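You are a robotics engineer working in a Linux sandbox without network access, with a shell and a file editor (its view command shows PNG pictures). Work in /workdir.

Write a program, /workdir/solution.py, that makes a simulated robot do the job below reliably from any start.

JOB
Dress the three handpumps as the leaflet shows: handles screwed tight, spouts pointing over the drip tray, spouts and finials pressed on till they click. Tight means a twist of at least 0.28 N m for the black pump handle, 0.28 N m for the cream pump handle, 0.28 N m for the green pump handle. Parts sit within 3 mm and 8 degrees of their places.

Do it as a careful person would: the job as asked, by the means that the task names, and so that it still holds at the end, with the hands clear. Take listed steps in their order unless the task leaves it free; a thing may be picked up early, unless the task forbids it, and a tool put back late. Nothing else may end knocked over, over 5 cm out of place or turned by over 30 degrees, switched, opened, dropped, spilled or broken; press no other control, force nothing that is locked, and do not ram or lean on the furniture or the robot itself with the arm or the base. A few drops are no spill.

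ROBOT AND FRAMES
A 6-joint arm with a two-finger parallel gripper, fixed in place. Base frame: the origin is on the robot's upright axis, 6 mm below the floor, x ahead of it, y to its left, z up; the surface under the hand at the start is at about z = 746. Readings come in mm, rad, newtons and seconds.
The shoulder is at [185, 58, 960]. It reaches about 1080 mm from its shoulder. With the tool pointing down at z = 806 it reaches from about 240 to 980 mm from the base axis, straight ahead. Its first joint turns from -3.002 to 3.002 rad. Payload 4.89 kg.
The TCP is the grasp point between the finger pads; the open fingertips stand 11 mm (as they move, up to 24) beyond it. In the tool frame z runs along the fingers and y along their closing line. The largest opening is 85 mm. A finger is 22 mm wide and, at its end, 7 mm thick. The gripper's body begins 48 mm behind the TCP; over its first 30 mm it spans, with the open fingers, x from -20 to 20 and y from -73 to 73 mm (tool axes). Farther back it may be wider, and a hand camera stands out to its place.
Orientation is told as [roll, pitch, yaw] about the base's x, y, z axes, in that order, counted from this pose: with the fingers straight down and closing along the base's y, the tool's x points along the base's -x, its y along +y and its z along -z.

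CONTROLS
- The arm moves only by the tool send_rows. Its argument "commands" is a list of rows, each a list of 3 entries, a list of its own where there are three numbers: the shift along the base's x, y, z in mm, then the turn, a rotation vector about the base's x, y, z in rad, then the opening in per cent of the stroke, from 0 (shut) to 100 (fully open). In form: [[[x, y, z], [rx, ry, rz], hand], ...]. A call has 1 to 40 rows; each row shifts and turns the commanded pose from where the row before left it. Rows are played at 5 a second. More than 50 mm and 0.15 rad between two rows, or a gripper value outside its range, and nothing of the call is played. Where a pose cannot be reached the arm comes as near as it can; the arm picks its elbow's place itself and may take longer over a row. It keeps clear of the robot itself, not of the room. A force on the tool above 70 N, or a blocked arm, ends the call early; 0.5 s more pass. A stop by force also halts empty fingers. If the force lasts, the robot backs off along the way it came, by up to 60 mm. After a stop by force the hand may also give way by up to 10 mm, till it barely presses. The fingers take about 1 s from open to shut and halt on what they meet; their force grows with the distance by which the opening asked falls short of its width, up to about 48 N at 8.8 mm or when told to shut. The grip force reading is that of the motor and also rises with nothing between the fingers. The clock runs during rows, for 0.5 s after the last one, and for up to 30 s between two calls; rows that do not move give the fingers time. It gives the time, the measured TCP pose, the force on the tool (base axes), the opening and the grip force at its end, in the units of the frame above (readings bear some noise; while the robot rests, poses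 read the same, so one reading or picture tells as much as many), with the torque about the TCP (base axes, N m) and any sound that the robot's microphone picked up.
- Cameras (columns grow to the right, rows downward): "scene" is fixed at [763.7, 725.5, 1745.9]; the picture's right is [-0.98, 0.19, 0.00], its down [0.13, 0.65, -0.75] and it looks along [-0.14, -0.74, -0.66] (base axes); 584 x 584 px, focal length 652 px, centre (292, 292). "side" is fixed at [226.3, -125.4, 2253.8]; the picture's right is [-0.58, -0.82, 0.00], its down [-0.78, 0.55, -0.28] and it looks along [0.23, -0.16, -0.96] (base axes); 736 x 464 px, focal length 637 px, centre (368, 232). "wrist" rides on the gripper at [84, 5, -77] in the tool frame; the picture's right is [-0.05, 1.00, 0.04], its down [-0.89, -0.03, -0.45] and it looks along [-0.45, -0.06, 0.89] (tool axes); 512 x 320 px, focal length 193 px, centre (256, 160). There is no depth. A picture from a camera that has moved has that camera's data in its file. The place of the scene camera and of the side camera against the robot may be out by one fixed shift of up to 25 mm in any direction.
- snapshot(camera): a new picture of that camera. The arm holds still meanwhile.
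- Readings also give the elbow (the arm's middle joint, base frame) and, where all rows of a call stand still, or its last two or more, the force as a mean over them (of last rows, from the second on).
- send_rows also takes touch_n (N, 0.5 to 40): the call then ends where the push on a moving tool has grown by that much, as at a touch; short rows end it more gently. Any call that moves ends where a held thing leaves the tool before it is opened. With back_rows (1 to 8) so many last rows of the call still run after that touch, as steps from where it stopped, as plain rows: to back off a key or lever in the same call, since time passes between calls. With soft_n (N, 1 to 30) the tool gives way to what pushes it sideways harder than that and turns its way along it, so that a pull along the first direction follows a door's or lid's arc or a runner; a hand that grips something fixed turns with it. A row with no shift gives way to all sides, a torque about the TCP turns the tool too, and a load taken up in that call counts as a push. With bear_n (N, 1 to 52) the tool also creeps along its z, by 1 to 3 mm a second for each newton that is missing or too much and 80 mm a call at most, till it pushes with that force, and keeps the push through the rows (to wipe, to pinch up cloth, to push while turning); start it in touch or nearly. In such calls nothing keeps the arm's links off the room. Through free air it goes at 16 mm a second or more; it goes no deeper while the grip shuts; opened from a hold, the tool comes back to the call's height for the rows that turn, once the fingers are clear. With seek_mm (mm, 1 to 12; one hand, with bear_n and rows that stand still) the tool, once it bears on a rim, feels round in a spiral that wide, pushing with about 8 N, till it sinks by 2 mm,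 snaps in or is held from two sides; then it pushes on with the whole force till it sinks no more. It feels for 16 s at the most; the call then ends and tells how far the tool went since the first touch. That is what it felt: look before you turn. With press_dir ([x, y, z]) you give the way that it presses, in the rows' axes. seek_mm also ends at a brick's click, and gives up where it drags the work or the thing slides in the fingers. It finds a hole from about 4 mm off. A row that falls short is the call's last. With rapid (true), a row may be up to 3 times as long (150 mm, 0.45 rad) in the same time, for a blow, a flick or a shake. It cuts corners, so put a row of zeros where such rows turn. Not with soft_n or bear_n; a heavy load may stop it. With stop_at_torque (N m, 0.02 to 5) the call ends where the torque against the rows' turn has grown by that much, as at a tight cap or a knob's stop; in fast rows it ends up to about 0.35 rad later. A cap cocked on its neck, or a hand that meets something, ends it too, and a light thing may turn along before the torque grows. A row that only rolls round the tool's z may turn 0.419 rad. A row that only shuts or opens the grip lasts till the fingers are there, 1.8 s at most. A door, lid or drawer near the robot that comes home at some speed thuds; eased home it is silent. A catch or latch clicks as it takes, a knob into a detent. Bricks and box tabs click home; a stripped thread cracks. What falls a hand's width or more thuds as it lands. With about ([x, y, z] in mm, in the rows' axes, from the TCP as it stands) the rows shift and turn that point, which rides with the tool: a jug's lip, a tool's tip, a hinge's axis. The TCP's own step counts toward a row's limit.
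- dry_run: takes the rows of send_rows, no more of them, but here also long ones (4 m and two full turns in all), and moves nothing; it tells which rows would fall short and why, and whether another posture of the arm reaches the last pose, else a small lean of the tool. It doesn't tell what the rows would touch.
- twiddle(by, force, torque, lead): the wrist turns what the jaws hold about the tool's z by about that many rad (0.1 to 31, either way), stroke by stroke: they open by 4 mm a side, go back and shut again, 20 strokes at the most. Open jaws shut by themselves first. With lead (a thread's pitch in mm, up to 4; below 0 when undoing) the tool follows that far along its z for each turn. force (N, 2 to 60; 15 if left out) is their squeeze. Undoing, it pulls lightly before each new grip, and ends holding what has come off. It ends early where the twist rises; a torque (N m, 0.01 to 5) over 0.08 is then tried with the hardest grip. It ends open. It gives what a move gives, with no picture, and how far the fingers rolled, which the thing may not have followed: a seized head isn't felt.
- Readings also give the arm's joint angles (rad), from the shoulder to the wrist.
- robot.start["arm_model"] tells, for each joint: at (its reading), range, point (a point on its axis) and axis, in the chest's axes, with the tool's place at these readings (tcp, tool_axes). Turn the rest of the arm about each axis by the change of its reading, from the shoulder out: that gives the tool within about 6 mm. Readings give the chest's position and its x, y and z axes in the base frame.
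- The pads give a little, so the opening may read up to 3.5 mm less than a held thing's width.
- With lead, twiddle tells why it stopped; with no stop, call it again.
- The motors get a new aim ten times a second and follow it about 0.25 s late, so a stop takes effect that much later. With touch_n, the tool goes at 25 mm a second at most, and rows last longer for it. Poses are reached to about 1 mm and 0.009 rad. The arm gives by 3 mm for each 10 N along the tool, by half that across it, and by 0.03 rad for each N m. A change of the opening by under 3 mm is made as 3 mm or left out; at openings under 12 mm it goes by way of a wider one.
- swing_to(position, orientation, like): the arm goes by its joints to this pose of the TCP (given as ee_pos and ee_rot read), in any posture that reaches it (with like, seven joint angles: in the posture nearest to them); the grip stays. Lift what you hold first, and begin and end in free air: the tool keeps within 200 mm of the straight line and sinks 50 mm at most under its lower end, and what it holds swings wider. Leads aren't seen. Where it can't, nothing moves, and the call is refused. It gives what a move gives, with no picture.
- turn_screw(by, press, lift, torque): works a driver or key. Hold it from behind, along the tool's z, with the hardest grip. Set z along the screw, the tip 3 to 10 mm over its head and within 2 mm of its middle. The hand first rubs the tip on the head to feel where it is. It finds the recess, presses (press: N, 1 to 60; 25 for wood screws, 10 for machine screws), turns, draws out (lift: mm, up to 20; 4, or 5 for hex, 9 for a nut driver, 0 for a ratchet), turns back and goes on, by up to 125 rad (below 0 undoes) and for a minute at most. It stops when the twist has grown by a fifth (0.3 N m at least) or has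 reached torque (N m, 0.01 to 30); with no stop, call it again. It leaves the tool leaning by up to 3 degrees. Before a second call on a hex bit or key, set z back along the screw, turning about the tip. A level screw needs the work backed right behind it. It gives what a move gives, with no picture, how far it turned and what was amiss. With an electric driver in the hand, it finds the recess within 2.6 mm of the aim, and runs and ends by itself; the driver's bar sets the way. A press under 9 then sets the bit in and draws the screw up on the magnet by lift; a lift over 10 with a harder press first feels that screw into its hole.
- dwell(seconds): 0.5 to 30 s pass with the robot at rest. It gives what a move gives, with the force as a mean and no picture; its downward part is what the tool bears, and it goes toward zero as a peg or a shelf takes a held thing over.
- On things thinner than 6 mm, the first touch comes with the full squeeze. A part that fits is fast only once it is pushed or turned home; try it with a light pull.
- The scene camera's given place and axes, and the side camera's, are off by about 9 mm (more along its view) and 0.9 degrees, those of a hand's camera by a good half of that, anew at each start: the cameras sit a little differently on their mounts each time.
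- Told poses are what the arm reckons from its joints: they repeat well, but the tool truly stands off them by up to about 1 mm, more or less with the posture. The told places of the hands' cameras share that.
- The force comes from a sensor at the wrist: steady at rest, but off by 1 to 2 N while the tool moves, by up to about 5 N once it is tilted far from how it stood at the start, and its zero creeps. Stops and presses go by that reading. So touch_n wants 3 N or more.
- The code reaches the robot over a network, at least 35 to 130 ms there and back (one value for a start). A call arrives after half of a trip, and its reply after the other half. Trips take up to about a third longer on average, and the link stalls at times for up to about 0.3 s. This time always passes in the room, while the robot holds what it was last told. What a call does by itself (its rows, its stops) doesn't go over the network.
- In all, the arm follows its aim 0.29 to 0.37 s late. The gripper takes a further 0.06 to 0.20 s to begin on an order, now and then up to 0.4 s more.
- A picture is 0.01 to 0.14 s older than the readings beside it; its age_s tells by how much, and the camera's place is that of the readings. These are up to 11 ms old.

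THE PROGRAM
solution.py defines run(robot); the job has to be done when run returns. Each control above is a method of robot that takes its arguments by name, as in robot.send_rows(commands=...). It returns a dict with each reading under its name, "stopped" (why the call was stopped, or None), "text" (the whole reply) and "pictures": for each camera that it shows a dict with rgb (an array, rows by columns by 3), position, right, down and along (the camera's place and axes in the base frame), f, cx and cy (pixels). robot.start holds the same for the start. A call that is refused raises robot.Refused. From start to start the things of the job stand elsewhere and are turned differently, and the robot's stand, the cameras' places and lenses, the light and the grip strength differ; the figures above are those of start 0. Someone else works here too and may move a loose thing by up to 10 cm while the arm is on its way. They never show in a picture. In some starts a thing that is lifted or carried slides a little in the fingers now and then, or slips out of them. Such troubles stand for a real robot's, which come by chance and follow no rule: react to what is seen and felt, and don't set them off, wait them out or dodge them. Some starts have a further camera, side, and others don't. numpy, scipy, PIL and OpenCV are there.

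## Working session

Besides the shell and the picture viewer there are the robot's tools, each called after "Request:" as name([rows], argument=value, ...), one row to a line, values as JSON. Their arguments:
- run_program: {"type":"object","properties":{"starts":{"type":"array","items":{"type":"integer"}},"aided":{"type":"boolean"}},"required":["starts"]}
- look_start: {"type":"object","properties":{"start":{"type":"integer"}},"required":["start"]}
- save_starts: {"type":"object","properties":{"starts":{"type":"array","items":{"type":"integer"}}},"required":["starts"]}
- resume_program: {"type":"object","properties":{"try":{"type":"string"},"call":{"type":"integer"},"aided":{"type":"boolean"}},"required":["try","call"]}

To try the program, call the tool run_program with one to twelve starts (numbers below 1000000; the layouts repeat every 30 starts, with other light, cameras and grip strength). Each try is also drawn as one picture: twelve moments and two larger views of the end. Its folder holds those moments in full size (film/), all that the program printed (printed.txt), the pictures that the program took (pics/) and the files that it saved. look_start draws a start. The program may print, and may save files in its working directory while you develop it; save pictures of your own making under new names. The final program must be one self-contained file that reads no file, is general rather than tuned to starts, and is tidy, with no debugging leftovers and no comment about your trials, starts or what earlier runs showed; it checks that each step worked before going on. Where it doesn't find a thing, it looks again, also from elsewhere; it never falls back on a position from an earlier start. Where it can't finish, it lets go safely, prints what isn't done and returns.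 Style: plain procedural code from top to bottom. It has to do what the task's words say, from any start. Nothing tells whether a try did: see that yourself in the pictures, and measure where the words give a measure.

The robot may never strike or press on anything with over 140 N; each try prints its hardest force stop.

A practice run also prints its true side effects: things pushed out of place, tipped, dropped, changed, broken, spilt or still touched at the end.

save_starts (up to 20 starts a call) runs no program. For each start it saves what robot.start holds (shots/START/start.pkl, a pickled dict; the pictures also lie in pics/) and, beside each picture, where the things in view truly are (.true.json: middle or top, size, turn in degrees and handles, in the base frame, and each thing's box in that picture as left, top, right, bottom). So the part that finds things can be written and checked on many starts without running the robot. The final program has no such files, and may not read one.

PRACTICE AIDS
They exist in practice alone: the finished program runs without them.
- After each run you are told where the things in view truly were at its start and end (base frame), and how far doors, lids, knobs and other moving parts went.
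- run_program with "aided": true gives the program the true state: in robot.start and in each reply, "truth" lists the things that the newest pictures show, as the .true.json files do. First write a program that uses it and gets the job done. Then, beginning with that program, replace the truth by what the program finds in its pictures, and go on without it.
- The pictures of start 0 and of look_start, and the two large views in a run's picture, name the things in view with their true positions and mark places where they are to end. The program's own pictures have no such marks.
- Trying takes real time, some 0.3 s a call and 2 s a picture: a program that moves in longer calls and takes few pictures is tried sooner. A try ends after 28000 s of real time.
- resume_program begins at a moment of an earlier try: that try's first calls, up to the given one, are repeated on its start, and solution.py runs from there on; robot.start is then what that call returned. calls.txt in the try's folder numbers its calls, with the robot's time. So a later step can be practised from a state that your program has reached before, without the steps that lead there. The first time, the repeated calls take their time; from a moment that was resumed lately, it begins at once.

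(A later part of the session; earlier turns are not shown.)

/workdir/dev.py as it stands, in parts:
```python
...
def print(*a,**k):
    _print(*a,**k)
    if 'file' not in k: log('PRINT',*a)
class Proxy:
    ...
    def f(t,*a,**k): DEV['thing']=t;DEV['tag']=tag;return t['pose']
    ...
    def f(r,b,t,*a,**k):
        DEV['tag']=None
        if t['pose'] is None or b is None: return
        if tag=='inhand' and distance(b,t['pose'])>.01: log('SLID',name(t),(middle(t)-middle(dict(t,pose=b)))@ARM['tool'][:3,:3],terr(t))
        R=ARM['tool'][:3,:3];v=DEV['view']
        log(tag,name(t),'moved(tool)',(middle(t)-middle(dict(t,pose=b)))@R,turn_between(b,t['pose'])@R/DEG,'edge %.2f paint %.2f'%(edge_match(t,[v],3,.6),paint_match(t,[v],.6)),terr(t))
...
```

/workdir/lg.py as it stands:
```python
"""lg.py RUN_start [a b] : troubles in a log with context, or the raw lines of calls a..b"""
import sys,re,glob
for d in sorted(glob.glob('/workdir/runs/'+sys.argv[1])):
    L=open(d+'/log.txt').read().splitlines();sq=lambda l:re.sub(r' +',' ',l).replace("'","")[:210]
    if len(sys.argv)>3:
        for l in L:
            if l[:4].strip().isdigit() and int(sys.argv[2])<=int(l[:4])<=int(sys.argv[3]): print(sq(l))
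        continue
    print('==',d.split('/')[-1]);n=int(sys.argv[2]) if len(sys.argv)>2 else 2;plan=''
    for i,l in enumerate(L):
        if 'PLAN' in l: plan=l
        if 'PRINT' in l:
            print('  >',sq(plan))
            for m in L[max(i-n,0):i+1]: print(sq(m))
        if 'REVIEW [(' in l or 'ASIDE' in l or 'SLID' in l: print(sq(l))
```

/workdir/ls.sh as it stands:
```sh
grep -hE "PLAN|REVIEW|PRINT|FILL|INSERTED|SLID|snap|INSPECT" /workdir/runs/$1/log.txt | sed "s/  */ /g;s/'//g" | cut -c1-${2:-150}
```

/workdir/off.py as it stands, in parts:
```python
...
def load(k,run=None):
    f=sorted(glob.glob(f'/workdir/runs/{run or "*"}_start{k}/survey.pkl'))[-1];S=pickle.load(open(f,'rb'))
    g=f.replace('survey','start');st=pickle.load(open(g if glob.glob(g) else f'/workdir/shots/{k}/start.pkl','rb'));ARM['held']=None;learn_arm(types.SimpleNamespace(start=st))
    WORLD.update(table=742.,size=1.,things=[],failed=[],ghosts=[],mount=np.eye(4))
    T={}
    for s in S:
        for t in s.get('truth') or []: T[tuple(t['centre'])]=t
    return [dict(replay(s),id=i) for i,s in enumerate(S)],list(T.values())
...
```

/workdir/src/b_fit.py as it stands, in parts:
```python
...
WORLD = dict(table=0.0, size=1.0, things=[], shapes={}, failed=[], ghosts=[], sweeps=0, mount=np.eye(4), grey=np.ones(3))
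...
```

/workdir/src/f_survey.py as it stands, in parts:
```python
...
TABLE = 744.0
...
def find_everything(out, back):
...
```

Request:
run_program(starts=[32,33,34,35,37,38,43,44,46,47,51,54], aided=true)

```text
start 32: the program ran to its end; ended at 1577 s after 641 calls; force stops 0; side effects: none; picture: runs/030_start32/film.png
truly, at the start (base frame, mm): drip tray middle [400.0, -718.0, 744.0], turned 139.0 degrees; drip grid middle [432.0, -460.0, 748.0], turned 50.0 degrees; pillar collar middle [366.0, -380.0, 740.0], turned 113.0 degrees; red pump clip middle [183.0, -544.0, 771.0], turned 104.0 degrees; handle ferrule middle [527.0, -267.0, 747.0], turned -132.0 degrees; pillar collar middle [902.0, -494.0, 740.0], turned 68.0 degrees; blue pump clip middle [259.0, -753.0, 771.0], turned -34.0 degrees; handle ferrule middle [750.0, -554.0, 747.0], turned -126.0 degrees; pillar collar middle [763.0, -400.0, 740.0], turned -77.0 degrees; yellow pump clip middle [125.0, -654.0, 771.0], turned 38.0 degrees; handle ferrule middle [696.0, -338.0, 747.0], turned -151.0 degrees; black pump handle middle [981.0, -331.0, 763.0], turned 112.0 degrees; brass finial middle [463.0, -271.0, 747.0], turned -162.0 degrees; swan neck spout middle [112.0, -740.0, 836.0], turned -136.0 degrees; cream pump handle middle [870.0, -162.0, 749.0], turned -55.0 degrees; brass finial middle [779.0, -246.0, 747.0], turned -90.0 degrees
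truly, at the end (base frame, mm): drip tray middle [603.0, -598.0, 754.0], turned -137.0 degrees; drip grid middle [605.0, -595.0, 762.0], turned -137.0 degrees; pillar collar middle [603.0, -425.0, 772.0], turned 36.0 degrees; red pump clip middle [594.0, -415.0, 849.0], turned -137.0 degrees; handle ferrule middle [519.0, -504.0, 842.0], turned -28.0 degrees; pillar collar middle [435.0, -581.0, 772.0], turned 51.0 degrees; blue pump clip middle [510.0, -494.0, 849.0], turned -137.0 degrees; handle ferrule middle [435.0, -582.0, 842.0], turned 22.0 degrees; pillar collar middle [519.0, -503.0, 772.0], turned -34.0 degrees; yellow pump clip middle [426.0, -573.0, 849.0], turned -136.0 degrees; handle ferrule middle [603.0, -425.0, 842.0], turned -19.0 degrees; black pump handle middle [603.0, -424.0, 943.0], turned 150.0 degrees; brass finial middle [519.0, -503.0, 1035.0], turned -14.0 degrees; swan neck spout middle [664.0, -489.0, 854.0], turned -137.0 degrees; cream pump handle middle [519.0, -503.0, 943.0], turned 146.0 degrees; brass finial middle [435.0, -582.0, 1035.0], turned 133.0 degrees
The three pumps are dressed.
plinth [ 518.6 -503.6  731.8] yaw -137.0 s 1.049 real 1925

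start 33: the program ran to its end; ended at 1616 s after 680 calls; force stops 0; side effects: none; picture: runs/030_start33/film.png
truly, at the start (base frame, mm): drip tray middle [231.0, -437.0, 761.0], turned -128.0 degrees; drip grid middle [158.0, -805.0, 765.0], turned -62.0 degrees; pillar collar middle [541.0, -432.0, 758.0], turned 72.0 degrees; red pump clip middle [-18.0, -678.0, 788.0], turned 4.0 degrees; handle ferrule middle [603.0, -404.0, 764.0], turned -43.0 degrees; pillar collar middle [706.0, -683.0, 758.0], turned 100.0 degrees; blue pump clip middle [331.0, -938.0, 788.0], turned 41.0 degrees; handle ferrule middle [542.0, -723.0, 764.0], turned -74.0 degrees; pillar collar middle [820.0, -472.0, 758.0], turned -89.0 degrees; yellow pump clip middle [202.0, -631.0, 788.0], turned 75.0 degrees; handle ferrule middle [510.0, -333.0, 764.0], turned 171.0 degrees; black pump handle middle [570.0, -174.0, 767.0], turned 115.0 degrees; brass finial middle [366.0, -274.0, 765.0], turned 62.0 degrees; swan neck spout middle [-34.0, -817.0, 853.0], turned -137.0 degrees; cream pump handle middle [400.0, -352.0, 767.0], turned 124.0 degrees; brass finial middle [756.0, -335.0, 765.0], turned 113.0 degrees
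truly, at the end (base frame, mm): drip tray middle [432.0, -700.0, 767.0], turned -136.0 degrees; drip grid middle [433.0, -700.0, 775.0], turned -136.0 degrees; pillar collar middle [428.0, -529.0, 789.0], turned 116.0 degrees; red pump clip middle [419.0, -519.0, 866.0], turned -136.0 degrees; handle ferrule middle [428.0, -529.0, 859.0], turned 47.0 degrees; pillar collar middle [262.0, -687.0, 789.0], turned -172.0 degrees; blue pump clip middle [336.0, -599.0, 866.0], turned -136.0 degrees; handle ferrule middle [263.0, -687.0, 859.0], turned -5.0 degrees; pillar collar middle [345.0, -608.0, 789.0], turned -165.0 degrees; yellow pump clip middle [253.0, -678.0, 866.0], turned -136.0 degrees; handle ferrule middle [345.0, -608.0, 859.0], turned -130.0 degrees; black pump handle middle [428.0, -528.0, 959.0], turned 83.0 degrees; brass finial middle [428.0, -528.0, 1050.0], turned -151.0 degrees; swan neck spout middle [489.0, -592.0, 870.0], turned -137.0 degrees; cream pump handle middle [345.0, -607.0, 959.0], turned -51.0 degrees; brass finial middle [345.0, -607.0, 1050.0], turned -108.0 degrees
Trouble: the green handle is not where it was.
Trouble: the green handle is not where it was.
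The three pumps are dressed.
plinth [ 344.7 -608.3  749. ] yaw -136.3 s 1.043 real 1935

start 34: the program ran to its end; ended at 1661 s after 679 calls; force stops 0; side effects: none; picture: runs/030_start34/film.png
truly, at the start (base frame, mm): drip tray middle [404.0, -365.0, 758.0], turned 54.0 degrees; drip grid middle [347.0, -575.0, 761.0], turned -46.0 degrees; pillar collar middle [381.0, -239.0, 755.0], turned -98.0 degrees; red pump clip middle [417.0, -547.0, 782.0], turned 151.0 degrees; handle ferrule middle [724.0, -292.0, 760.0], turned -158.0 degrees; pillar collar middle [617.0, -195.0, 755.0], turned -19.0 degrees; blue pump clip middle [607.0, -560.0, 782.0], turned -39.0 degrees; handle ferrule middle [697.0, -452.0, 760.0], turned 177.0 degrees; pillar collar middle [526.0, -226.0, 755.0], turned -42.0 degrees; yellow pump clip middle [230.0, -779.0, 782.0], turned -53.0 degrees; handle ferrule middle [832.0, -351.0, 760.0], turned 169.0 degrees; black pump handle middle [603.0, -114.0, 763.0], turned 81.0 degrees; brass finial middle [1002.0, -280.0, 761.0], turned 25.0 degrees; swan neck spout middle [128.0, -583.0, 839.0], turned -133.0 degrees; cream pump handle middle [663.0, -155.0, 763.0], turned 87.0 degrees; brass finial middle [741.0, 7.0, 761.0], turned 35.0 degrees
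truly, at the end (base frame, mm): drip tray middle [622.0, -450.0, 763.0], turned -133.0 degrees; drip grid middle [622.0, -449.0, 771.0], turned 47.0 degrees; pillar collar middle [541.0, -372.0, 783.0], turned 127.0 degrees; red pump clip middle [602.0, -291.0, 851.0], turned -133.0 degrees; handle ferrule middle [471.0, -446.0, 845.0], turned -51.0 degrees; pillar collar middle [471.0, -446.0, 783.0], turned 13.0 degrees; blue pump clip middle [532.0, -365.0, 851.0], turned -134.0 degrees; handle ferrule middle [610.0, -299.0, 845.0], turned -151.0 degrees; pillar collar middle [610.0, -298.0, 783.0], turned -176.0 degrees; yellow pump clip middle [463.0, -439.0, 851.0], turned -133.0 degrees; handle ferrule middle [541.0, -373.0, 845.0], turned 141.0 degrees; black pump handle middle [611.0, -298.0, 934.0], turned -24.0 degrees; brass finial middle [471.0, -446.0, 1015.0], turned 170.0 degrees; swan neck spout middle [668.0, -352.0, 855.0], turned -134.0 degrees; cream pump handle middle [541.0, -372.0, 934.0], turned -128.0 degrees; brass finial middle [541.0, -372.0, 1015.0], turned 179.0 degrees
Trouble: the tray is not where it was.
Trouble: the ferrule slipped out of the fingers.
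The three pumps are dressed.
plinth [ 540.3 -372.7  747.7] yaw -133.3 s 0.926 real 2036

start 35: the program ran to its end; ended at 1681 s after 684 calls; force stops 0; side effects: none; picture: runs/030_start35/film.png
truly, at the start (base frame, mm): drip tray middle [364.0, -623.0, 751.0], turned -31.0 degrees; drip grid middle [365.0, -319.0, 755.0], turned 37.0 degrees; pillar collar middle [525.0, -148.0, 748.0], turned 172.0 degrees; red pump clip middle [166.0, -523.0, 775.0], turned 146.0 degrees; handle ferrule middle [522.0, -314.0, 754.0], turned 134.0 degrees; pillar collar middle [725.0, -202.0, 748.0], turned -67.0 degrees; blue pump clip middle [237.0, -663.0, 775.0], turned -143.0 degrees; handle ferrule middle [572.0, -62.0, 754.0], turned 61.0 degrees; pillar collar middle [721.0, -345.0, 748.0], turned -145.0 degrees; yellow pump clip middle [418.0, -815.0, 775.0], turned -25.0 degrees; handle ferrule middle [742.0, -480.0, 754.0], turned 122.0 degrees; black pump handle middle [677.0, -44.0, 761.0], turned -106.0 degrees; brass finial middle [710.0, -539.0, 754.0], turned 179.0 degrees; swan neck spout middle [117.0, -717.0, 833.0], turned -120.0 degrees; cream pump handle middle [663.0, -419.0, 765.0], turned -52.0 degrees; brass finial middle [899.0, -30.0, 754.0], turned 155.0 degrees
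truly, at the end (base frame, mm): drip tray middle [589.0, -504.0, 756.0], turned 45.0 degrees; drip grid middle [589.0, -504.0, 764.0], turned 44.0 degrees; pillar collar middle [583.0, -352.0, 776.0], turned -44.0 degrees; red pump clip middle [575.0, -343.0, 845.0], turned -135.0 degrees; handle ferrule middle [438.0, -495.0, 838.0], turned -16.0 degrees; pillar collar middle [510.0, -423.0, 776.0], turned -7.0 degrees; blue pump clip middle [503.0, -415.0, 844.0], turned -135.0 degrees; handle ferrule middle [510.0, -423.0, 838.0], turned -67.0 degrees; pillar collar middle [438.0, -496.0, 776.0], turned 4.0 degrees; yellow pump clip middle [430.0, -487.0, 844.0], turned -135.0 degrees; handle ferrule middle [584.0, -351.0, 838.0], turned -89.0 degrees; black pump handle middle [583.0, -352.0, 928.0], turned 153.0 degrees; brass finial middle [583.0, -352.0, 1008.0], turned -32.0 degrees; swan neck spout middle [638.0, -408.0, 848.0], turned -135.0 degrees; cream pump handle middle [510.0, -423.0, 927.0], turned 147.0 degrees; brass finial middle [510.0, -423.0, 1008.0], turned 19.0 degrees
Trouble: the hand met something on its way down.
Trouble: the cream handle is not where it was.
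The three pumps are dressed.
plinth [ 510.4 -423.1  741. ] yaw -135.3 s 0.931 real 2053

start 37: the program ran to its end; ended at 1955 s after 791 calls; force stops 0; side effects: none; picture: runs/030_start37/film.png
truly, at the start (base frame, mm): drip tray middle [378.0, -294.0, 759.0], turned -111.0 degrees; drip grid middle [301.0, -479.0, 763.0], turned -33.0 degrees; pillar collar middle [564.0, -210.0, 756.0], turned -75.0 degrees; red pump clip middle [169.0, -766.0, 784.0], turned -71.0 degrees; handle ferrule middle [960.0, -321.0, 762.0], turned -174.0 degrees; pillar collar middle [998.0, -76.0, 756.0], turned 13.0 degrees; blue pump clip middle [392.0, -772.0, 784.0], turned -63.0 degrees; handle ferrule middle [510.0, -93.0, 762.0], turned -47.0 degrees; pillar collar middle [784.0, -283.0, 756.0], turned 179.0 degrees; yellow pump clip middle [123.0, -472.0, 784.0], turned 56.0 degrees; handle ferrule middle [736.0, -366.0, 762.0], turned 84.0 degrees; black pump handle middle [943.0, -67.0, 764.0], turned -15.0 degrees; brass finial middle [490.0, -196.0, 762.0], turned -60.0 degrees; swan neck spout middle [203.0, -676.0, 844.0], turned -145.0 degrees; cream pump handle middle [822.0, -329.0, 764.0], turned 103.0 degrees; brass finial middle [814.0, 36.0, 762.0], turned -90.0 degrees
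truly, at the end (base frame, mm): drip tray middle [603.0, -470.0, 765.0], turned 40.0 degrees; drip grid middle [602.0, -470.0, 772.0], turned -139.0 degrees; pillar collar middle [447.0, -449.0, 785.0], turned 146.0 degrees; red pump clip middle [603.0, -303.0, 856.0], turned -140.0 degrees; handle ferrule middle [448.0, -449.0, 850.0], turned 61.0 degrees; pillar collar middle [609.0, -312.0, 785.0], turned -82.0 degrees; blue pump clip middle [521.0, -372.0, 856.0], turned -140.0 degrees; handle ferrule middle [610.0, -312.0, 850.0], turned -73.0 degrees; pillar collar middle [528.0, -381.0, 785.0], turned 129.0 degrees; yellow pump clip middle [440.0, -440.0, 856.0], turned -141.0 degrees; handle ferrule middle [528.0, -380.0, 850.0], turned -43.0 degrees; black pump handle middle [610.0, -312.0, 943.0], turned -121.0 degrees; brass finial middle [528.0, -380.0, 1027.0], turned 54.0 degrees; swan neck spout middle [662.0, -375.0, 860.0], turned -140.0 degrees; cream pump handle middle [529.0, -380.0, 943.0], turned -90.0 degrees; brass finial middle [447.0, -449.0, 1027.0], turned 57.0 degrees
Trouble: the spout slipped out of the fingers.
Trouble: the ferrule is not where it was.
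Trouble: the green handle slipped out of the fingers.
Trouble: the green handle slipped out of the fingers.
Trouble: the finial slipped out of the fingers.
The three pumps are dressed.
plinth [ 528.3 -380.5  748.4] yaw -140.0 s 0.966 real 2353

start 38: the program ran to its end; ended at 455 s after 169 calls; force stops 0; side effects: none; picture: runs/030_start38/film.png
truly, at the start (base frame, mm): drip tray middle [327.0, -440.0, 742.0], turned 137.0 degrees; drip grid middle [515.0, -286.0, 746.0], turned 41.0 degrees; pillar collar middle [700.0, 4.0, 739.0], turned -174.0 degrees; red pump clip middle [351.0, -286.0, 767.0], turned 19.0 degrees; handle ferrule middle [594.0, 0.0, 745.0], turned 15.0 degrees; pillar collar middle [900.0, -268.0, 739.0], turned 39.0 degrees; blue pump clip middle [461.0, -825.0, 767.0], turned 169.0 degrees; handle ferrule middle [690.0, -143.0, 745.0], turned 25.0 degrees; pillar collar middle [776.0, -175.0, 739.0], turned -139.0 degrees; yellow pump clip middle [441.0, -213.0, 767.0], turned 160.0 degrees; handle ferrule middle [808.0, -371.0, 745.0], turned 138.0 degrees; black pump handle middle [776.0, -118.0, 747.0], turned 52.0 degrees; brass finial middle [913.0, 120.0, 745.0], turned -58.0 degrees; swan neck spout middle [316.0, -540.0, 825.0], turned -141.0 degrees; cream pump handle middle [541.0, -109.0, 747.0], turned 92.0 degrees; brass finial middle [834.0, -320.0, 745.0], turned 54.0 degrees
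truly, at the end (base frame, mm): drip tray middle [684.0, -387.0, 748.0], turned 48.0 degrees; drip grid middle [683.0, -387.0, 755.0], turned 48.0 degrees; pillar collar middle [700.0, 4.0, 739.0], turned -174.0 degrees; red pump clip middle [351.0, -286.0, 767.0], turned 19.0 degrees; handle ferrule middle [594.0, 0.0, 745.0], turned 15.0 degrees; pillar collar middle [900.0, -268.0, 739.0], turned 39.0 degrees; blue pump clip middle [461.0, -825.0, 767.0], turned 169.0 degrees; handle ferrule middle [690.0, -143.0, 745.0], turned 25.0 degrees; pillar collar middle [776.0, -175.0, 739.0], turned -139.0 degrees; yellow pump clip middle [441.0, -213.0, 767.0], turned 160.0 degrees; handle ferrule middle [808.0, -371.0, 745.0], turned 138.0 degrees; black pump handle middle [776.0, -118.0, 747.0], turned 52.0 degrees; brass finial middle [913.0, 120.0, 745.0], turned -58.0 degrees; swan neck spout middle [727.0, -287.0, 841.0], turned -132.0 degrees; cream pump handle middle [541.0, -109.0, 747.0], turned 92.0 degrees; brass finial middle [525.0, -550.0, 745.0], turned -21.0 degrees
Trouble: the spout has slid too far in the fingers.
Trouble: there is no place to set the spout down.
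Trouble: there is no place to set the spout down.
Trouble: there is no place to set the spout down.
Trouble: there is no place to set the spout down.
Trouble: there is no place to set the spout down.
Trouble: there is no place to set the spout down.
Trouble: there is no place to set the spout down.
Trouble: there is no place to set the spout down.
Trouble: there is no place to set the spout down.
Trouble: there is no place to set the spout down.
Not done: spout, spout, collar, collar, collar, red clip, blue clip, yellow clip, ferrule, ferrule, ferrule, black handle, cream handle, green handle, finial, finial, finial.
plinth [ 598.5 -310.3  732.1] yaw -132.0 s 0.943 real 1119

start 43: the program ran to its end; ended at 1789 s after 715 calls; force stops 0; side effects: none; picture: runs/030_start43/film.png
truly, at the start (base frame, mm): drip tray middle [156.0, -648.0, 743.0], turned -56.0 degrees; drip grid middle [280.0, -488.0, 747.0], turned -118.0 degrees; pillar collar middle [520.0, -356.0, 739.0], turned 153.0 degrees; red pump clip middle [243.0, -1005.0, 770.0], turned 37.0 degrees; handle ferrule middle [894.0, -361.0, 746.0], turned 60.0 degrees; pillar collar middle [633.0, -622.0, 739.0], turned 44.0 degrees; blue pump clip middle [331.0, -907.0, 770.0], turned -75.0 degrees; handle ferrule middle [611.0, -379.0, 746.0], turned 12.0 degrees; pillar collar middle [618.0, -492.0, 739.0], turned 150.0 degrees; yellow pump clip middle [90.0, -734.0, 770.0], turned 124.0 degrees; handle ferrule middle [799.0, -267.0, 746.0], turned 63.0 degrees; black pump handle middle [685.0, -584.0, 754.0], turned 87.0 degrees; brass finial middle [333.0, -312.0, 746.0], turned 123.0 degrees; swan neck spout middle [-22.0, -812.0, 835.0], turned -145.0 degrees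; cream pump handle middle [642.0, -439.0, 757.0], turned 151.0 degrees; brass finial middle [515.0, -188.0, 746.0], turned -53.0 degrees
truly, at the end (base frame, mm): drip tray middle [478.0, -665.0, 749.0], turned -140.0 degrees; drip grid middle [477.0, -666.0, 757.0], turned 40.0 degrees; pillar collar middle [483.0, -494.0, 771.0], turned 151.0 degrees; red pump clip middle [476.0, -485.0, 848.0], turned -141.0 degrees; handle ferrule middle [395.0, -569.0, 841.0], turned -109.0 degrees; pillar collar middle [307.0, -643.0, 771.0], turned -35.0 degrees; blue pump clip middle [387.0, -559.0, 848.0], turned -140.0 degrees; handle ferrule middle [307.0, -643.0, 841.0], turned -70.0 degrees; pillar collar middle [395.0, -567.0, 771.0], turned -66.0 degrees; yellow pump clip middle [299.0, -633.0, 848.0], turned -140.0 degrees; handle ferrule middle [483.0, -494.0, 841.0], turned -152.0 degrees; black pump handle middle [483.0, -494.0, 941.0], turned -140.0 degrees; brass finial middle [483.0, -494.0, 1032.0], turned -92.0 degrees; swan neck spout middle [540.0, -562.0, 852.0], turned -140.0 degrees; cream pump handle middle [395.0, -568.0, 941.0], turned -140.0 degrees; brass finial middle [308.0, -642.0, 1032.0], turned 92.0 degrees
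The three pumps are dressed.
plinth [ 395.2 -568.6  731.9] yaw -139.9 s 1.044 real 2167

start 44: the program ran to its end; ended at 1659 s after 665 calls; force stops 0; side effects: none; picture: runs/030_start44/film.png
truly, at the start (base frame, mm): drip tray middle [435.0, -250.0, 750.0], turned -138.0 degrees; drip grid middle [384.0, -520.0, 755.0], turned -41.0 degrees; pillar collar middle [666.0, -108.0, 747.0], turned -62.0 degrees; red pump clip middle [365.0, -635.0, 778.0], turned 95.0 degrees; handle ferrule middle [795.0, -162.0, 754.0], turned 128.0 degrees; pillar collar middle [816.0, -320.0, 747.0], turned -60.0 degrees; blue pump clip middle [257.0, -522.0, 778.0], turned -2.0 degrees; handle ferrule middle [871.0, -263.0, 754.0], turned 54.0 degrees; pillar collar middle [557.0, -55.0, 747.0], turned 160.0 degrees; yellow pump clip middle [487.0, -786.0, 778.0], turned -3.0 degrees; handle ferrule middle [761.0, -63.0, 754.0], turned 28.0 degrees; black pump handle middle [755.0, 83.0, 756.0], turned -28.0 degrees; brass finial middle [818.0, 2.0, 754.0], turned 144.0 degrees; swan neck spout middle [165.0, -605.0, 845.0], turned -128.0 degrees; cream pump handle middle [970.0, -97.0, 770.0], turned -61.0 degrees; brass finial middle [764.0, -475.0, 754.0], turned 116.0 degrees
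truly, at the end (base frame, mm): drip tray middle [660.0, -454.0, 757.0], turned -133.0 degrees; drip grid middle [660.0, -453.0, 765.0], turned -133.0 degrees; pillar collar middle [564.0, -365.0, 779.0], turned 91.0 degrees; red pump clip middle [634.0, -269.0, 859.0], turned -133.0 degrees; handle ferrule middle [644.0, -278.0, 852.0], turned -65.0 degrees; pillar collar middle [484.0, -453.0, 779.0], turned -28.0 degrees; blue pump clip middle [554.0, -356.0, 859.0], turned -132.0 degrees; handle ferrule middle [484.0, -453.0, 852.0], turned -79.0 degrees; pillar collar middle [644.0, -278.0, 779.0], turned 132.0 degrees; yellow pump clip middle [475.0, -445.0, 859.0], turned -132.0 degrees; handle ferrule middle [565.0, -365.0, 852.0], turned -165.0 degrees; black pump handle middle [644.0, -278.0, 956.0], turned -22.0 degrees; brass finial middle [564.0, -365.0, 1049.0], turned -64.0 degrees; swan neck spout middle [711.0, -340.0, 864.0], turned -133.0 degrees; cream pump handle middle [564.0, -365.0, 956.0], turned -22.0 degrees; brass finial middle [644.0, -278.0, 1049.0], turned -90.0 degrees
The three pumps are dressed.
plinth [ 563.7 -365.3  739.2] yaw -132.5 s 1.077 real 2037

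start 46: the program did not end by itself; ended at 55 s after 25 calls; force stops 0; side effects: none; picture: runs/030_start46/film.png
truly, at the start (base frame, mm): drip tray middle [383.0, -348.0, 758.0], turned -141.0 degrees; drip grid middle [339.0, -626.0, 762.0], turned -58.0 degrees; pillar collar middle [496.0, -167.0, 755.0], turned 103.0 degrees; red pump clip middle [113.0, -809.0, 783.0], turned 10.0 degrees; handle ferrule middle [761.0, 41.0, 761.0], turned -171.0 degrees; pillar collar middle [772.0, -369.0, 755.0], turned 130.0 degrees; blue pump clip middle [217.0, -376.0, 783.0], turned 131.0 degrees; handle ferrule middle [678.0, -31.0, 761.0], turned 130.0 degrees; pillar collar middle [1002.0, -131.0, 755.0], turned 101.0 degrees; yellow pump clip middle [56.0, -721.0, 783.0], turned -9.0 degrees; handle ferrule middle [574.0, -244.0, 761.0], turned -175.0 degrees; black pump handle middle [751.0, -332.0, 764.0], turned 135.0 degrees; brass finial middle [675.0, -244.0, 762.0], turned 44.0 degrees; swan neck spout middle [232.0, -605.0, 843.0], turned -148.0 degrees; cream pump handle middle [725.0, -37.0, 764.0], turned -5.0 degrees; brass finial middle [621.0, -526.0, 762.0], turned -67.0 degrees
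truly, at the end (base frame, mm): drip tray middle [383.0, -348.0, 758.0], turned -141.0 degrees; drip grid middle [339.0, -626.0, 762.0], turned -58.0 degrees; pillar collar middle [496.0, -167.0, 755.0], turned 103.0 degrees; red pump clip middle [113.0, -809.0, 783.0], turned 10.0 degrees; handle ferrule middle [761.0, 41.0, 761.0], turned -171.0 degrees; pillar collar middle [772.0, -369.0, 755.0], turned 130.0 degrees; blue pump clip middle [217.0, -376.0, 783.0], turned 131.0 degrees; handle ferrule middle [678.0, -31.0, 761.0], turned 130.0 degrees; pillar collar middle [1002.0, -131.0, 755.0], turned 101.0 degrees; yellow pump clip middle [56.0, -721.0, 783.0], turned -9.0 degrees; handle ferrule middle [574.0, -244.0, 761.0], turned -175.0 degrees; black pump handle middle [751.0, -332.0, 764.0], turned 135.0 degrees; brass finial middle [675.0, -244.0, 762.0], turned 44.0 degrees; swan neck spout middle [232.0, -605.0, 843.0], turned -148.0 degrees; cream pump handle middle [725.0, -37.0, 764.0], turned -5.0 degrees; brass finial middle [621.0, -526.0, 762.0], turned -67.0 degrees

start 47: the program ran to its end; ended at 610 s after 212 calls; force stops 0; side effects: pull cups tipped; picture: runs/030_start47/film.png
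truly, at the start (base frame, mm): drip tray middle [265.0, -418.0, 749.0], turned -139.0 degrees; drip grid middle [246.0, -667.0, 753.0], turned -38.0 degrees; pillar collar middle [692.0, -476.0, 746.0], turned -45.0 degrees; red pump clip middle [52.0, -583.0, 775.0], turned -165.0 degrees; handle ferrule middle [903.0, -266.0, 752.0], turned 100.0 degrees; pillar collar middle [770.0, -87.0, 746.0], turned -30.0 degrees; blue pump clip middle [155.0, -972.0, 775.0], turned -103.0 degrees; handle ferrule middle [566.0, -360.0, 752.0], turned 16.0 degrees; pillar collar middle [751.0, -387.0, 746.0], turned 27.0 degrees; yellow pump clip middle [172.0, -726.0, 775.0], turned -132.0 degrees; handle ferrule middle [838.0, -396.0, 752.0], turned -27.0 degrees; black pump handle middle [666.0, -134.0, 768.0], turned -10.0 degrees; brass finial middle [537.0, -69.0, 753.0], turned 157.0 degrees; swan neck spout middle [66.0, -765.0, 837.0], turned -138.0 degrees; cream pump handle middle [610.0, -425.0, 762.0], turned 136.0 degrees; brass finial middle [442.0, -229.0, 753.0], turned -123.0 degrees
truly, at the end (base frame, mm): drip tray middle [506.0, -583.0, 755.0], turned 50.0 degrees; drip grid middle [505.0, -582.0, 763.0], turned -131.0 degrees; pillar collar middle [692.0, -476.0, 746.0], turned -45.0 degrees; red pump clip middle [52.0, -583.0, 775.0], turned -165.0 degrees; handle ferrule middle [903.0, -266.0, 752.0], turned 100.0 degrees; pillar collar middle [770.0, -87.0, 746.0], turned -30.0 degrees; blue pump clip middle [155.0, -972.0, 775.0], turned -103.0 degrees; handle ferrule middle [566.0, -360.0, 752.0], turned 16.0 degrees; pillar collar middle [751.0, -387.0, 746.0], turned 27.0 degrees; yellow pump clip middle [253.0, -722.0, 763.0], turned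 -176.0 degrees; handle ferrule middle [838.0, -396.0, 752.0], turned -27.0 degrees; black pump handle middle [666.0, -134.0, 768.0], turned -10.0 degrees; brass finial middle [537.0, -69.0, 753.0], turned 157.0 degrees; swan neck spout middle [549.0, -475.0, 854.0], turned -130.0 degrees; cream pump handle middle [630.0, -265.0, 755.0], turned 30.0 degrees; brass finial middle [442.0, -229.0, 753.0], turned -123.0 degrees
Trouble: the spout did not go into its seat.
Trouble: there is no place to set the spout down.
Trouble: there is no place to set the spout down.
Trouble: there is no place to set the spout down.
Trouble: there is no place to set the spout down.
Trouble: there is no place to set the spout down.
Trouble: there is no place to set the spout down.
Trouble: there is no place to set the spout down.
Trouble: there is no place to set the spout down.
Trouble: there is no place to set the spout down.
Trouble: there is no place to set the spout down.
Not done: spout, collar, collar, collar, red clip, blue clip, yellow clip, ferrule, ferrule, ferrule, black handle, cream handle, green handle, finial, finial, finial.
plinth [ 414.  -504.8  737.8] yaw -130.0 s 0.999 real 1191

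start 51: the program ran to its end; ended at 1534 s after 616 calls; force stops 0; side effects: none; picture: runs/030_start51/film.png
truly, at the start (base frame, mm): drip tray middle [375.0, -245.0, 746.0], turned 57.0 degrees; drip grid middle [417.0, -522.0, 750.0], turned -39.0 degrees; pillar collar middle [583.0, -159.0, 743.0], turned -148.0 degrees; red pump clip middle [419.0, -622.0, 773.0], turned 22.0 degrees; handle ferrule middle [818.0, -334.0, 749.0], turned 76.0 degrees; pillar collar middle [541.0, -64.0, 743.0], turned 32.0 degrees; blue pump clip middle [297.0, -759.0, 773.0], turned -96.0 degrees; handle ferrule middle [612.0, 86.0, 749.0], turned -10.0 degrees; pillar collar middle [814.0, -186.0, 743.0], turned 75.0 degrees; yellow pump clip middle [204.0, -419.0, 773.0], turned -19.0 degrees; handle ferrule middle [588.0, -7.0, 749.0], turned -80.0 degrees; black pump handle middle [945.0, -38.0, 761.0], turned -66.0 degrees; brass finial middle [635.0, -98.0, 750.0], turned -12.0 degrees; swan neck spout middle [198.0, -593.0, 839.0], turned -126.0 degrees; cream pump handle middle [875.0, 38.0, 759.0], turned 133.0 degrees; brass finial middle [802.0, 115.0, 750.0], turned -100.0 degrees
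truly, at the end (base frame, mm): drip tray middle [651.0, -405.0, 752.0], turned 49.0 degrees; drip grid middle [649.0, -405.0, 761.0], turned 49.0 degrees; pillar collar middle [554.0, -321.0, 774.0], turned -175.0 degrees; red pump clip middle [621.0, -224.0, 853.0], turned -131.0 degrees; handle ferrule middle [477.0, -409.0, 845.0], turned 80.0 degrees; pillar collar middle [630.0, -233.0, 774.0], turned 6.0 degrees; blue pump clip middle [544.0, -313.0, 853.0], turned -131.0 degrees; handle ferrule middle [630.0, -233.0, 845.0], turned 161.0 degrees; pillar collar middle [477.0, -409.0, 774.0], turned -56.0 degrees; yellow pump clip middle [467.0, -400.0, 853.0], turned -132.0 degrees; handle ferrule middle [554.0, -320.0, 845.0], turned -32.0 degrees; black pump handle middle [630.0, -233.0, 947.0], turned -104.0 degrees; brass finial middle [630.0, -233.0, 1040.0], turned -143.0 degrees; swan neck spout middle [698.0, -293.0, 857.0], turned -132.0 degrees; cream pump handle middle [554.0, -321.0, 947.0], turned 138.0 degrees; brass finial middle [477.0, -409.0, 1040.0], turned 53.0 degrees
The three pumps are dressed.
plinth [ 553.5 -321.   734.5] yaw -131.2 s 1.060 real 1852

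start 54: the program ran to its end; ended at 1634 s after 671 calls; force stops 0; side effects: none; picture: runs/030_start54/film.png
truly, at the start (base frame, mm): drip tray middle [423.0, -172.0, 758.0], turned 78.0 degrees; drip grid middle [620.0, -370.0, 762.0], turned -17.0 degrees; pillar collar middle [379.0, 225.0, 755.0], turned -7.0 degrees; red pump clip middle [619.0, -447.0, 785.0], turned 13.0 degrees; handle ferrule middle [826.0, 171.0, 761.0], turned -43.0 degrees; pillar collar middle [424.0, 341.0, 755.0], turned 123.0 degrees; blue pump clip middle [593.0, -668.0, 785.0], turned -124.0 degrees; handle ferrule middle [441.0, 69.0, 761.0], turned 116.0 degrees; pillar collar middle [706.0, 192.0, 755.0], turned 3.0 degrees; yellow pump clip middle [797.0, -280.0, 785.0], turned 126.0 degrees; handle ferrule middle [577.0, 114.0, 761.0], turned -148.0 degrees; black pump handle middle [757.0, 304.0, 777.0], turned -155.0 degrees; brass finial middle [513.0, 88.0, 761.0], turned 8.0 degrees; swan neck spout middle [559.0, -540.0, 849.0], turned -76.0 degrees; cream pump handle middle [473.0, 366.0, 772.0], turned 95.0 degrees; brass finial middle [642.0, 125.0, 761.0], turned 101.0 degrees
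truly, at the end (base frame, mm): drip tray middle [726.0, -106.0, 764.0], turned -89.0 degrees; drip grid middle [725.0, -106.0, 772.0], turned -89.0 degrees; pillar collar middle [599.0, 5.0, 786.0], turned -6.0 degrees; red pump clip middle [587.0, 5.0, 862.0], turned -89.0 degrees; handle ferrule middle [604.0, -222.0, 855.0], turned -42.0 degrees; pillar collar middle [604.0, -222.0, 786.0], turned -172.0 degrees; blue pump clip middle [589.0, -108.0, 862.0], turned -90.0 degrees; handle ferrule middle [600.0, 6.0, 855.0], turned -156.0 degrees; pillar collar middle [601.0, -108.0, 786.0], turned 93.0 degrees; yellow pump clip middle [591.0, -222.0, 862.0], turned -89.0 degrees; handle ferrule middle [601.0, -108.0, 855.0], turned -87.0 degrees; black pump handle middle [600.0, 5.0, 954.0], turned -69.0 degrees; brass finial middle [600.0, 5.0, 1044.0], turned -157.0 degrees; swan neck spout middle [687.0, 7.0, 866.0], turned -89.0 degrees; cream pump handle middle [601.0, -108.0, 954.0], turned -78.0 degrees; brass finial middle [603.0, -222.0, 1044.0], turned -63.0 degrees
Trouble: the tray slipped out of the fingers.
Trouble: the finial is not where it was.
Trouble: the cream handle is not where it was put.
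Trouble: the collar slipped out of the fingers.
The three pumps are dressed.
plinth [ 600.7 -107.3  746. ] yaw -89.0 s 1.033 real 1989
```

```bash
cd /workdir; ls -la runs/030_start46; cat runs/030_start46/printed.txt; tail -3 runs/030_start46/log.txt | cut -c1-200; tail -3 runs/030_start46/calls.txt; free -m; df -h /workdir | tail -1; dmesg 2>/dev/null | tail -5; python3 lg.py 030_start32 34 110 | grep -A45 "PLAN tray" | cut -c1-190
```

```text
total 9448
drwxr-xr-x  4 agent agent    4096 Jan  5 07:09 .
drwxr-xr-x 87 agent agent    4096 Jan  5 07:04 ..
-rw-r--r--  1 agent agent     478 Jan  1  1970 calls.txt
drwxr-xr-x  2 agent agent    4096 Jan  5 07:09 film
-rw-r--r--  1 agent agent 1065679 Jan  1  1970 film.png
-rw-r--r--  1 agent agent    1721 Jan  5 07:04 log.txt
drwxr-xr-x  2 agent agent    4096 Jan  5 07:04 pics
-rw-r--r--  1 agent agent       0 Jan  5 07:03 printed.txt
-rw-r--r--  1 agent agent   94674 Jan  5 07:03 solution.py
-rw-r--r--  1 agent agent 2544326 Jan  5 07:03 start.pkl
-rw-r--r--  1 agent agent 5932577 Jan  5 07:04 survey.pkl
  20   47.4     . (14, array([ -90.6, -189.8,    0. ]))  p [454.8, -306.0, 1109.0] F [-0.1, 0.7, 0.8] T [-0.12, 0.02, -0.02] w 85.3    
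  22   51.1     . (14, array([-161.1, -136. ,    0. ]))  p [294.3, -443.1, 1109.4] F [0.4, 0.5, 1.1] T [-0.08, 0.09, 0.0] w 85.3    
  24   54.9     . (14, array([-203.3,  -55.9,   -0.4]))  p [91.0, -498.6, 1108.9] F [0.1, -0.2, 0.6] T [0.04, 0.03, 0.02] w 85.3    
23 51.2 s snapshot
24 54.9 s send_rows
25 55.0 s snapshot
               total        used        free      shared  buff/cache   available
Mem:            3983         356        3390          13         465        3627
Swap:              0           0           0
/dev/vda        252G  4.4G   77G   6% /
 58 183.3 PLAN tray seat c0 0/0 hold (0, 28, 14) open 20/18 r 808 cpu 0
 59 194.5 . (40, array([-264. , -504.3, -143.5])) p [383.5, -741.5, 845.5] F [0.4, -0.1, -0.5] T [0.02, 0.05, 0.0] w 20.3 
 60 195.8 . (3, array([0., 0., 0.])) p [383.6, -741.4, 845.4] F [0.1, 0.0, -0.2] T [0.02, 0.0, 0.0] w 20.3 
 61 195.8 check tray moved(tool) [0.1 0.3 0. ] [-0. -0. 0.1] edge 0.71 paint 0.87 TRUE-est(tool) [-2.5 0.6 -0.8] tilt 0/0 yaw 1
 62 200.3 . (18, array([ -0.8, 0.2, -79.9])) {touch_n: 6} p [382.8, -741.6, 764.9] F [0.2, -0.4, 0.2] T [0.06, 0.05, 0.0] w 20.3 
 63 200.3 check tray moved(tool) [0. 0.3 0. ] [ 0. 0. -0.2] edge 0.77 paint 0.79 TRUE-est(tool) [-2.6 0.2 -0.8] tilt 0/0 yaw 0
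 64 201.5 . (2, array([-0.2, 0. , 0.6])) {touch_n: 6} p [382.6, -741.4, 765.9] F [-0.1, -0.4, -0.5] T [0.06, 0.0, 0.0] w 20.3 
 65 203.3 . (2, array([0., 0., 0.])) p [382.3, -740.6, 766.4] F [0.5, -0.5, 0.3] T [0.2, 0.16, -0.01] w 3.2 
 66 205.6 . (8, array([ 0., 0., 30.])) p [382.5, -741.5, 796.1] F [-0.2, -0.4, -1.8] T [0.04, -0.01, -0.01] w 3.2 
 67 207.0 . (3, array([ 0. , 0. , 61.6])) p [382.5, -741.3, 857.0] F [0.1, -0.2, -1.8] T [0.01, 0.02, -0.01] w 3.2 
 68 211.3 . (18, array([242. , 122.8, -1.1])) p [624.0, -618.7, 856.3] F [-0.6, -0.4, -1.5] T [0.05, -0.11, -0.01] w 3.2 
 69 211.3 inhand tray moved(tool) [0. 0. 0.] [0. 0. 0.] edge 0.76 paint 0.83 TRUE-est(tool) [-2.5 0.5 0. ] tilt 1/0 yaw 1
 70 215.4 . (15, array([ 0.6, 0.1, -69.3])) {touch_n: 5} p [624.2, -618.5, 787.6] F [0.1, -0.1, -1.2] T [-0.03, -0.01, 0.0] w 3.2 
 71 215.4 inhand tray moved(tool) [-0. -0. -0.] [ 0. -0. -0.] edge 0.75 paint 0.82 TRUE-est(tool) [-3.1 0.7 -0.5] tilt 0/0 yaw 0
 72 216.8 . (2, array([ 0.4, -0.1, -0.6])) {touch_n: 5} p [624.9, -618.2, 787.1] F [0.0, -0.3, -1.5] T [0.02, -0.03, 0.0] w 3.2 
 73 218.7 . (11, array([ 0. , 0. , -23.4])) {touch_n: 4} p [624.2, -618.5, 779.4] F [-0.1, 0.1, -0.4] T [-0.09, 0.13, -0.01] w 3.2 stopped in row 6: the force on the tool changed by as much 
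 74 225.3 . (5, array([0., 0., 0.])) {bear_n: 8, seek_mm: 3, press_dir: [0, 0, -1]} p [621.4, -618.7, 776.7] F [0.6, -1.8, -0.6] T [0.01, 0.0, 0.04] w 3.2 stopped in row 5: it sank and bears
 75 226.5 . (7, array([ 0. , 0. , -12.7])) {touch_n: 4} p [621.4, -618.7, 776.7] F [0.1, -0.8, 0.2] T [0.27, -0.22, 0.05] w 3.2 stopped in row 3: the force on the tool changed by as much as 
 76 243.8 . (5, array([0., 0., 0.])) {bear_n: 8, seek_mm: 5, press_dir: [0, 0, -1]} p [623.1, -617.2, 776.5] F [-2.2, 1.0, 8.7] T [0.07, 0.06, 1.06] w 3.6 
 77 245.0 . (7, array([ 0., 0., -13.])) {touch_n: 4} p [623.1, -617.1, 776.5] F [0.4, -0.9, 0.1] T [0.03, 0.08, 0.38] w 3.2 stopped in row 3: the force on the tool changed by as much as was 
 78 246.2 . (2, array([ 1.5, -1.5, 0.7])) {touch_n: 6} p [624.8, -618.8, 779.1] F [-2.2, 2.0, 2.5] T [-0.44, 0.6, 0.17] w 3.2 
 79 247.3 . (2, array([-0.2, 0.2, -1.9])) {touch_n: 6} p [624.7, -619.0, 778.4] F [-2.1, 1.5, 5.3] T [-0.57, 0.74, 0.09] w 3.2 
 79 247.3 INSERTED tray [-0.1 -0.6 5.7] [-0.4 0.5 -0.1]
 80 249.4 . (2, array([0., 0., 0.])) p [624.6, -619.0, 777.9] F [0.0, -0.2, -0.6] T [0.05, -0.01, 0.0] w 18.0 
 81 251.4 . (6, array([ 0., 0., 45.])) p [624.9, -618.7, 820.5] F [-0.1, -0.2, -1.2] T [0.03, -0.02, -0.02] w 18.0 
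 82 251.4 stayed tray moved(tool) [0. 0. 0.] [0. 0. 0.] edge 0.69 paint 0.92 TRUE-est(tool) [-3.9 1.1 -4.6] tilt 2/0 yaw -0
 82 251.4 FILL grid (0, 121.1, 10.3)
 82 251.4 PLAN grid seat c1 0/0 hold (-55, 0, 23) open 31/29 r 583 cpu 0
 83 252.7 . (1, array([ 0. , 0. , 23.6])) p [624.9, -618.5, 843.4] F [0.1, -0.3, -0.6] T [0.06, 0.02, -0.01] w 18.0 
 84 257.6 . (19, array([-155.9, 202.5, -0.1])) p [468.7, -416.3, 843.5] F [0.0, -0.1, -0.4] T [0.04, -0.01, 0.02] w 30.8 
 85 257.6 check grid moved(tool) [ 0. 0.2 -0. ] [ 0. -0. -0.] edge 0.62 paint 0.86 TRUE-est(tool) [ 0.3 -0.7 -0.7] tilt 0/0 yaw -180
 86 261.7 . (16, array([ -0.2, 0.1, -68.6])) {touch_n: 6} p [468.8, -416.6, 775.4] F [0.0, 0.0, 0.1] T [0.0, 0.0, -0.01] w 30.8 
 87 261.7 check grid moved(tool) [-0. 0.1 0. ] [-0. 0. -0.] edge 0.60 paint 0.69 TRUE-est(tool) [ 0.3 -0.8 -0.7] tilt 0/0 yaw -180
 88 263.0 . (2, array([-0.4, 0.3, -0.5])) {touch_n: 6} p [468.3, -416.1, 774.5] F [-0.2, -0.1, -0.1] T [0.03, -0.03, -0.01] w 30.8 
 89 264.9 . (2, array([0., 0., 0.])) p [468.4, -416.2, 774.4] F [-0.3, -0.2, 0.0] T [0.06, -0.07, 0.0] w 14.4 
 90 267.3 . (8, array([ 0., 0., 30.])) p [468.4, -415.5, 804.8] F [-0.3, -0.7, -1.7] T [0.16, -0.07, -0.02] w 14.4 
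 91 268.6 . (3, array([ 0. , 0. , 60.4])) p [468.6, -415.6, 865.5] F [-0.4, -0.4, -1.4] T [0.11, -0.1, -0.01] w 14.4 
 92 275.4 . (30, array([ 94.8, -219.7, -0.5])) p [563.0, -636.1, 864.3] F [0.0, -0.3, -0.6] T [0.02, 0.04, 0.02] w 14.4 
 93 275.4 inhand grid moved(tool) [0. 0. 0.] [0. 0. 0.] edge 0.74 paint 0.96 TRUE-est(tool) [ 1.1 0.5 -0.9] tilt 1/1 yaw -180
 94 278.9 . (13, array([ 0.1, 0.3, -55.3])) {touch_n: 5} p [563.2, -636.2, 809.3] F [0.0, -0.5, -1.0] T [0.05, 0.06, 0.01] w 14.4 
 95 278.9 inhand grid moved(tool) [ 0. 0. -0.] [-0. -0. -0.] edge 0.59 paint 0.96 TRUE-est(tool) [0.7 0.4 0.1] tilt 0/0 yaw 180
 96 280.2 . (2, array([-0.1, 0.4, -0.3])) {touch_n: 5} p [562.9, -635.4, 808.7] F [0.3, -0.3, -0.8] T [0.01, 0.07, 0.0] w 14.4 
 97 282.4 . (14, array([ 0. , 0. , -32.4])) {touch_n: 4} p [563.0, -635.3, 796.3] F [0.0, -0.6, 0.2] T [0.18, -0.18, -0.04] w 14.4 stopped in row 8: the force on the tool changed by as much 
 98 286.7 . (5, array([0., 0., 0.])) {bear_n: 8, seek_mm: 3, press_dir: [0, 0, -1]} p [562.1, -636.1, 790.2] F [-0.1, 0.2, 1.5] T [0.05, -0.03, 0.01] w 14.4 stopped in row 5: it sank and bea
 99 287.9 . (6, array([ 0. , 0. , -10.6])) {touch_n: 4} p [562.1, -636.2, 790.2] F [-0.1, 0.0, 1.3] T [0.03, 0.08, -0.03] w 14.4 stopped in row 3: the force on the tool changed by as much as
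 100 289.1 . (2, array([1. , 0.4, 0.7])) {touch_n: 6} p [563.3, -635.5, 792.2] F [-0.1, -0.6, 1.9] T [-0.12, 0.29, -0.01] w 14.4 
```

```bash
cd /workdir && cat t2.py; export OMP_NUM_THREADS=1 OPENBLAS_NUM_THREADS=1; cat > t22.py <<'EOF'
from off import *
import resource,off
def mem(tag): print(tag,resource.getrusage(0).ru_maxrss//1024,round(time.process_time()),flush=True)
V,T=load(int(sys.argv[1]));mem('load');WORLD['table']=TABLE
for n in ('find_plinth','find_leaflet','whole_chart','assign','offers','find_spouts'):
    def g(*a,f=getattr(off,n),n=n):
        r=f(*a);mem(n);return r
    setattr(off,n,g)
find_everything(V[:7],V[7:12])
EOF
timeout 300 python3 t22.py 46 | tr '\n' ';'
```

```text
from off import *
for k in map(int,sys.argv[1:]):
    V,T=load(k);t0=time.time();find_everything(V[:7],V[7:12]);P,L=WORLD['things'][:2]
    close=[[v] for v in V[12:17]]+[[]]*5
    import off;off.picture_of=lambda *a:close.pop(0)
    measure_closely(P,V[:12]);err=[]
    for t in T:
        c=[np.linalg.norm(middle(q)[:2]-t['centre'][:2]) for q in WORLD['things'] if q['pose'] is not None and q['kind']==t['name'].split()[-1] and (q['colour'] or '') in t['name']]
        if min(c,default=999)>3: err.append((t['name'],round(min(c,default=999))))
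    dz=np.mean([t['centre'][2]-dict(collar=8,ferrule=14,tray=11)[t['name'].split()[-1]]*WORLD['size'] for t in T if t['name'].split()[-1] in('collar','ferrule','tray')])-WORLD['table']
    print(k,len(V),'%.0fs dz %.1f'%(time.time()-t0,dz),[(name(t),round(float(t.get('score',0)),2)) for t in WORLD['things'] if t['pose'] is None or t.get('score',1)<.45],err,flush=True);store(k)
load 177 0;whole_chart 182 1;find_plinth 252 10;find_leaflet 252 11;whole_chart 252 11;offers 252 14;assign 252 14;find_spouts 252 17;offers 255 18;assign 255 18;offers 277 20;assign 277 20;offers 329 27;assign 329 29;offers 329 30;assign 329 30;offers 415 34;assign 415 34;offers 415 34;assign 415 35;offers 415 35;assign 415 35;
```

```bash
cd /workdir && sh ls.sh 030_start38 170 | tail -24 | head -14; echo; sh ls.sh 030_start47 170 | tail -24 | head -12
```

```text
 89 242.1 FILL grid (0, 121.1, 10.3)
 89 242.1 PLAN grid seat c3 0/0 hold (-55, 0, 23) open 29/27 r 555 cpu 0
 108 275.4 INSERTED grid [-0.5 -0.1 -0.1] [-0. 0. -0.2]
 111 278.9 FILL spout (-110, 55, 31.3)
 111 278.9 PLAN spout seat c7 24/25 hold (0, 0, 38) open 27/25 r 568 cpu 24
 135 345.5 INSERTED spout [-0. -1. 0.] [-0.7 0.3 -0. ]
 137 348.2 . (3, array([-0.1, 0.2, -5. ])) p [703.9, -265.6, 823.5] F [-3.1, 0.8, 17.4] T [0.45, -0.26, -0.03] w 9.2 snap 
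 141 353.1 FILL spout (0, 55, 31.3)
 141 353.1 PLAN spout seat c6 24/26 hold (0, 0, 38) open 27/25 r 668 cpu 14
 158 398.5 SLID spout [ 2.5 0. -3.5] 
 158 398.5 PRINT Trouble: the spout has slid too far in the fingers.
 158 398.5 PRINT Trouble: there is no place to set the spout down.
 158 398.5 PRINT Trouble: there is no place to set the spout down.
 158 398.5 PRINT Trouble: there is no place to set the spout down.

 106 279.4 PLAN spout seat c9 39/39 hold (0, 0, 38) open 28/26 r 737 cpu 20
 124 336.1 . (15, array([ 0. , 0. , -33.6])) {touch_n: 4} p [531.5, -449.8, 832.7] F [-3.9, 1.6, -1.1] T [-0.4, -0.13, 0.1] w 9.9 stopped in row 13: the force on the tool
 128 340.5 INSERTED spout [-0.5 -0.4 -0.6] [-0.1 0. -0. ]
 132 345.1 FILL spout (0, 55, 31.3)
 132 345.1 PLAN spout seat c8 24/26 hold (0, 0, 38) open 28/26 r 825 cpu 15
 152 400.7 . (5, array([0., 0., 0.])) {bear_n: 8, seek_mm: 3, press_dir: [0, 0, -1]} p [453.1, -537.2, 834.3] F [0.0, -0.4, 1.5] T [0.11, -0.08, 0.01] w 9.9 stopped in ro
 157 406.6 INSERTED spout [ 0.5 -0.1 0.8] [-0.7 -0.7 0.6]
 161 411.2 FILL spout (110, 55, 31.3)
 161 411.2 PLAN spout seat c11 24/25 hold (0, 0, 38) open 28/26 r 914 cpu 7
 194 511.3 SLID spout [9.2 0.1 1.2] 
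 201 552.2 INSERTED spout [15.8 10. 36.7] [-6.7 -6. 0.4]
 201 552.2 PRINT Trouble: the spout did not go into its seat.
```

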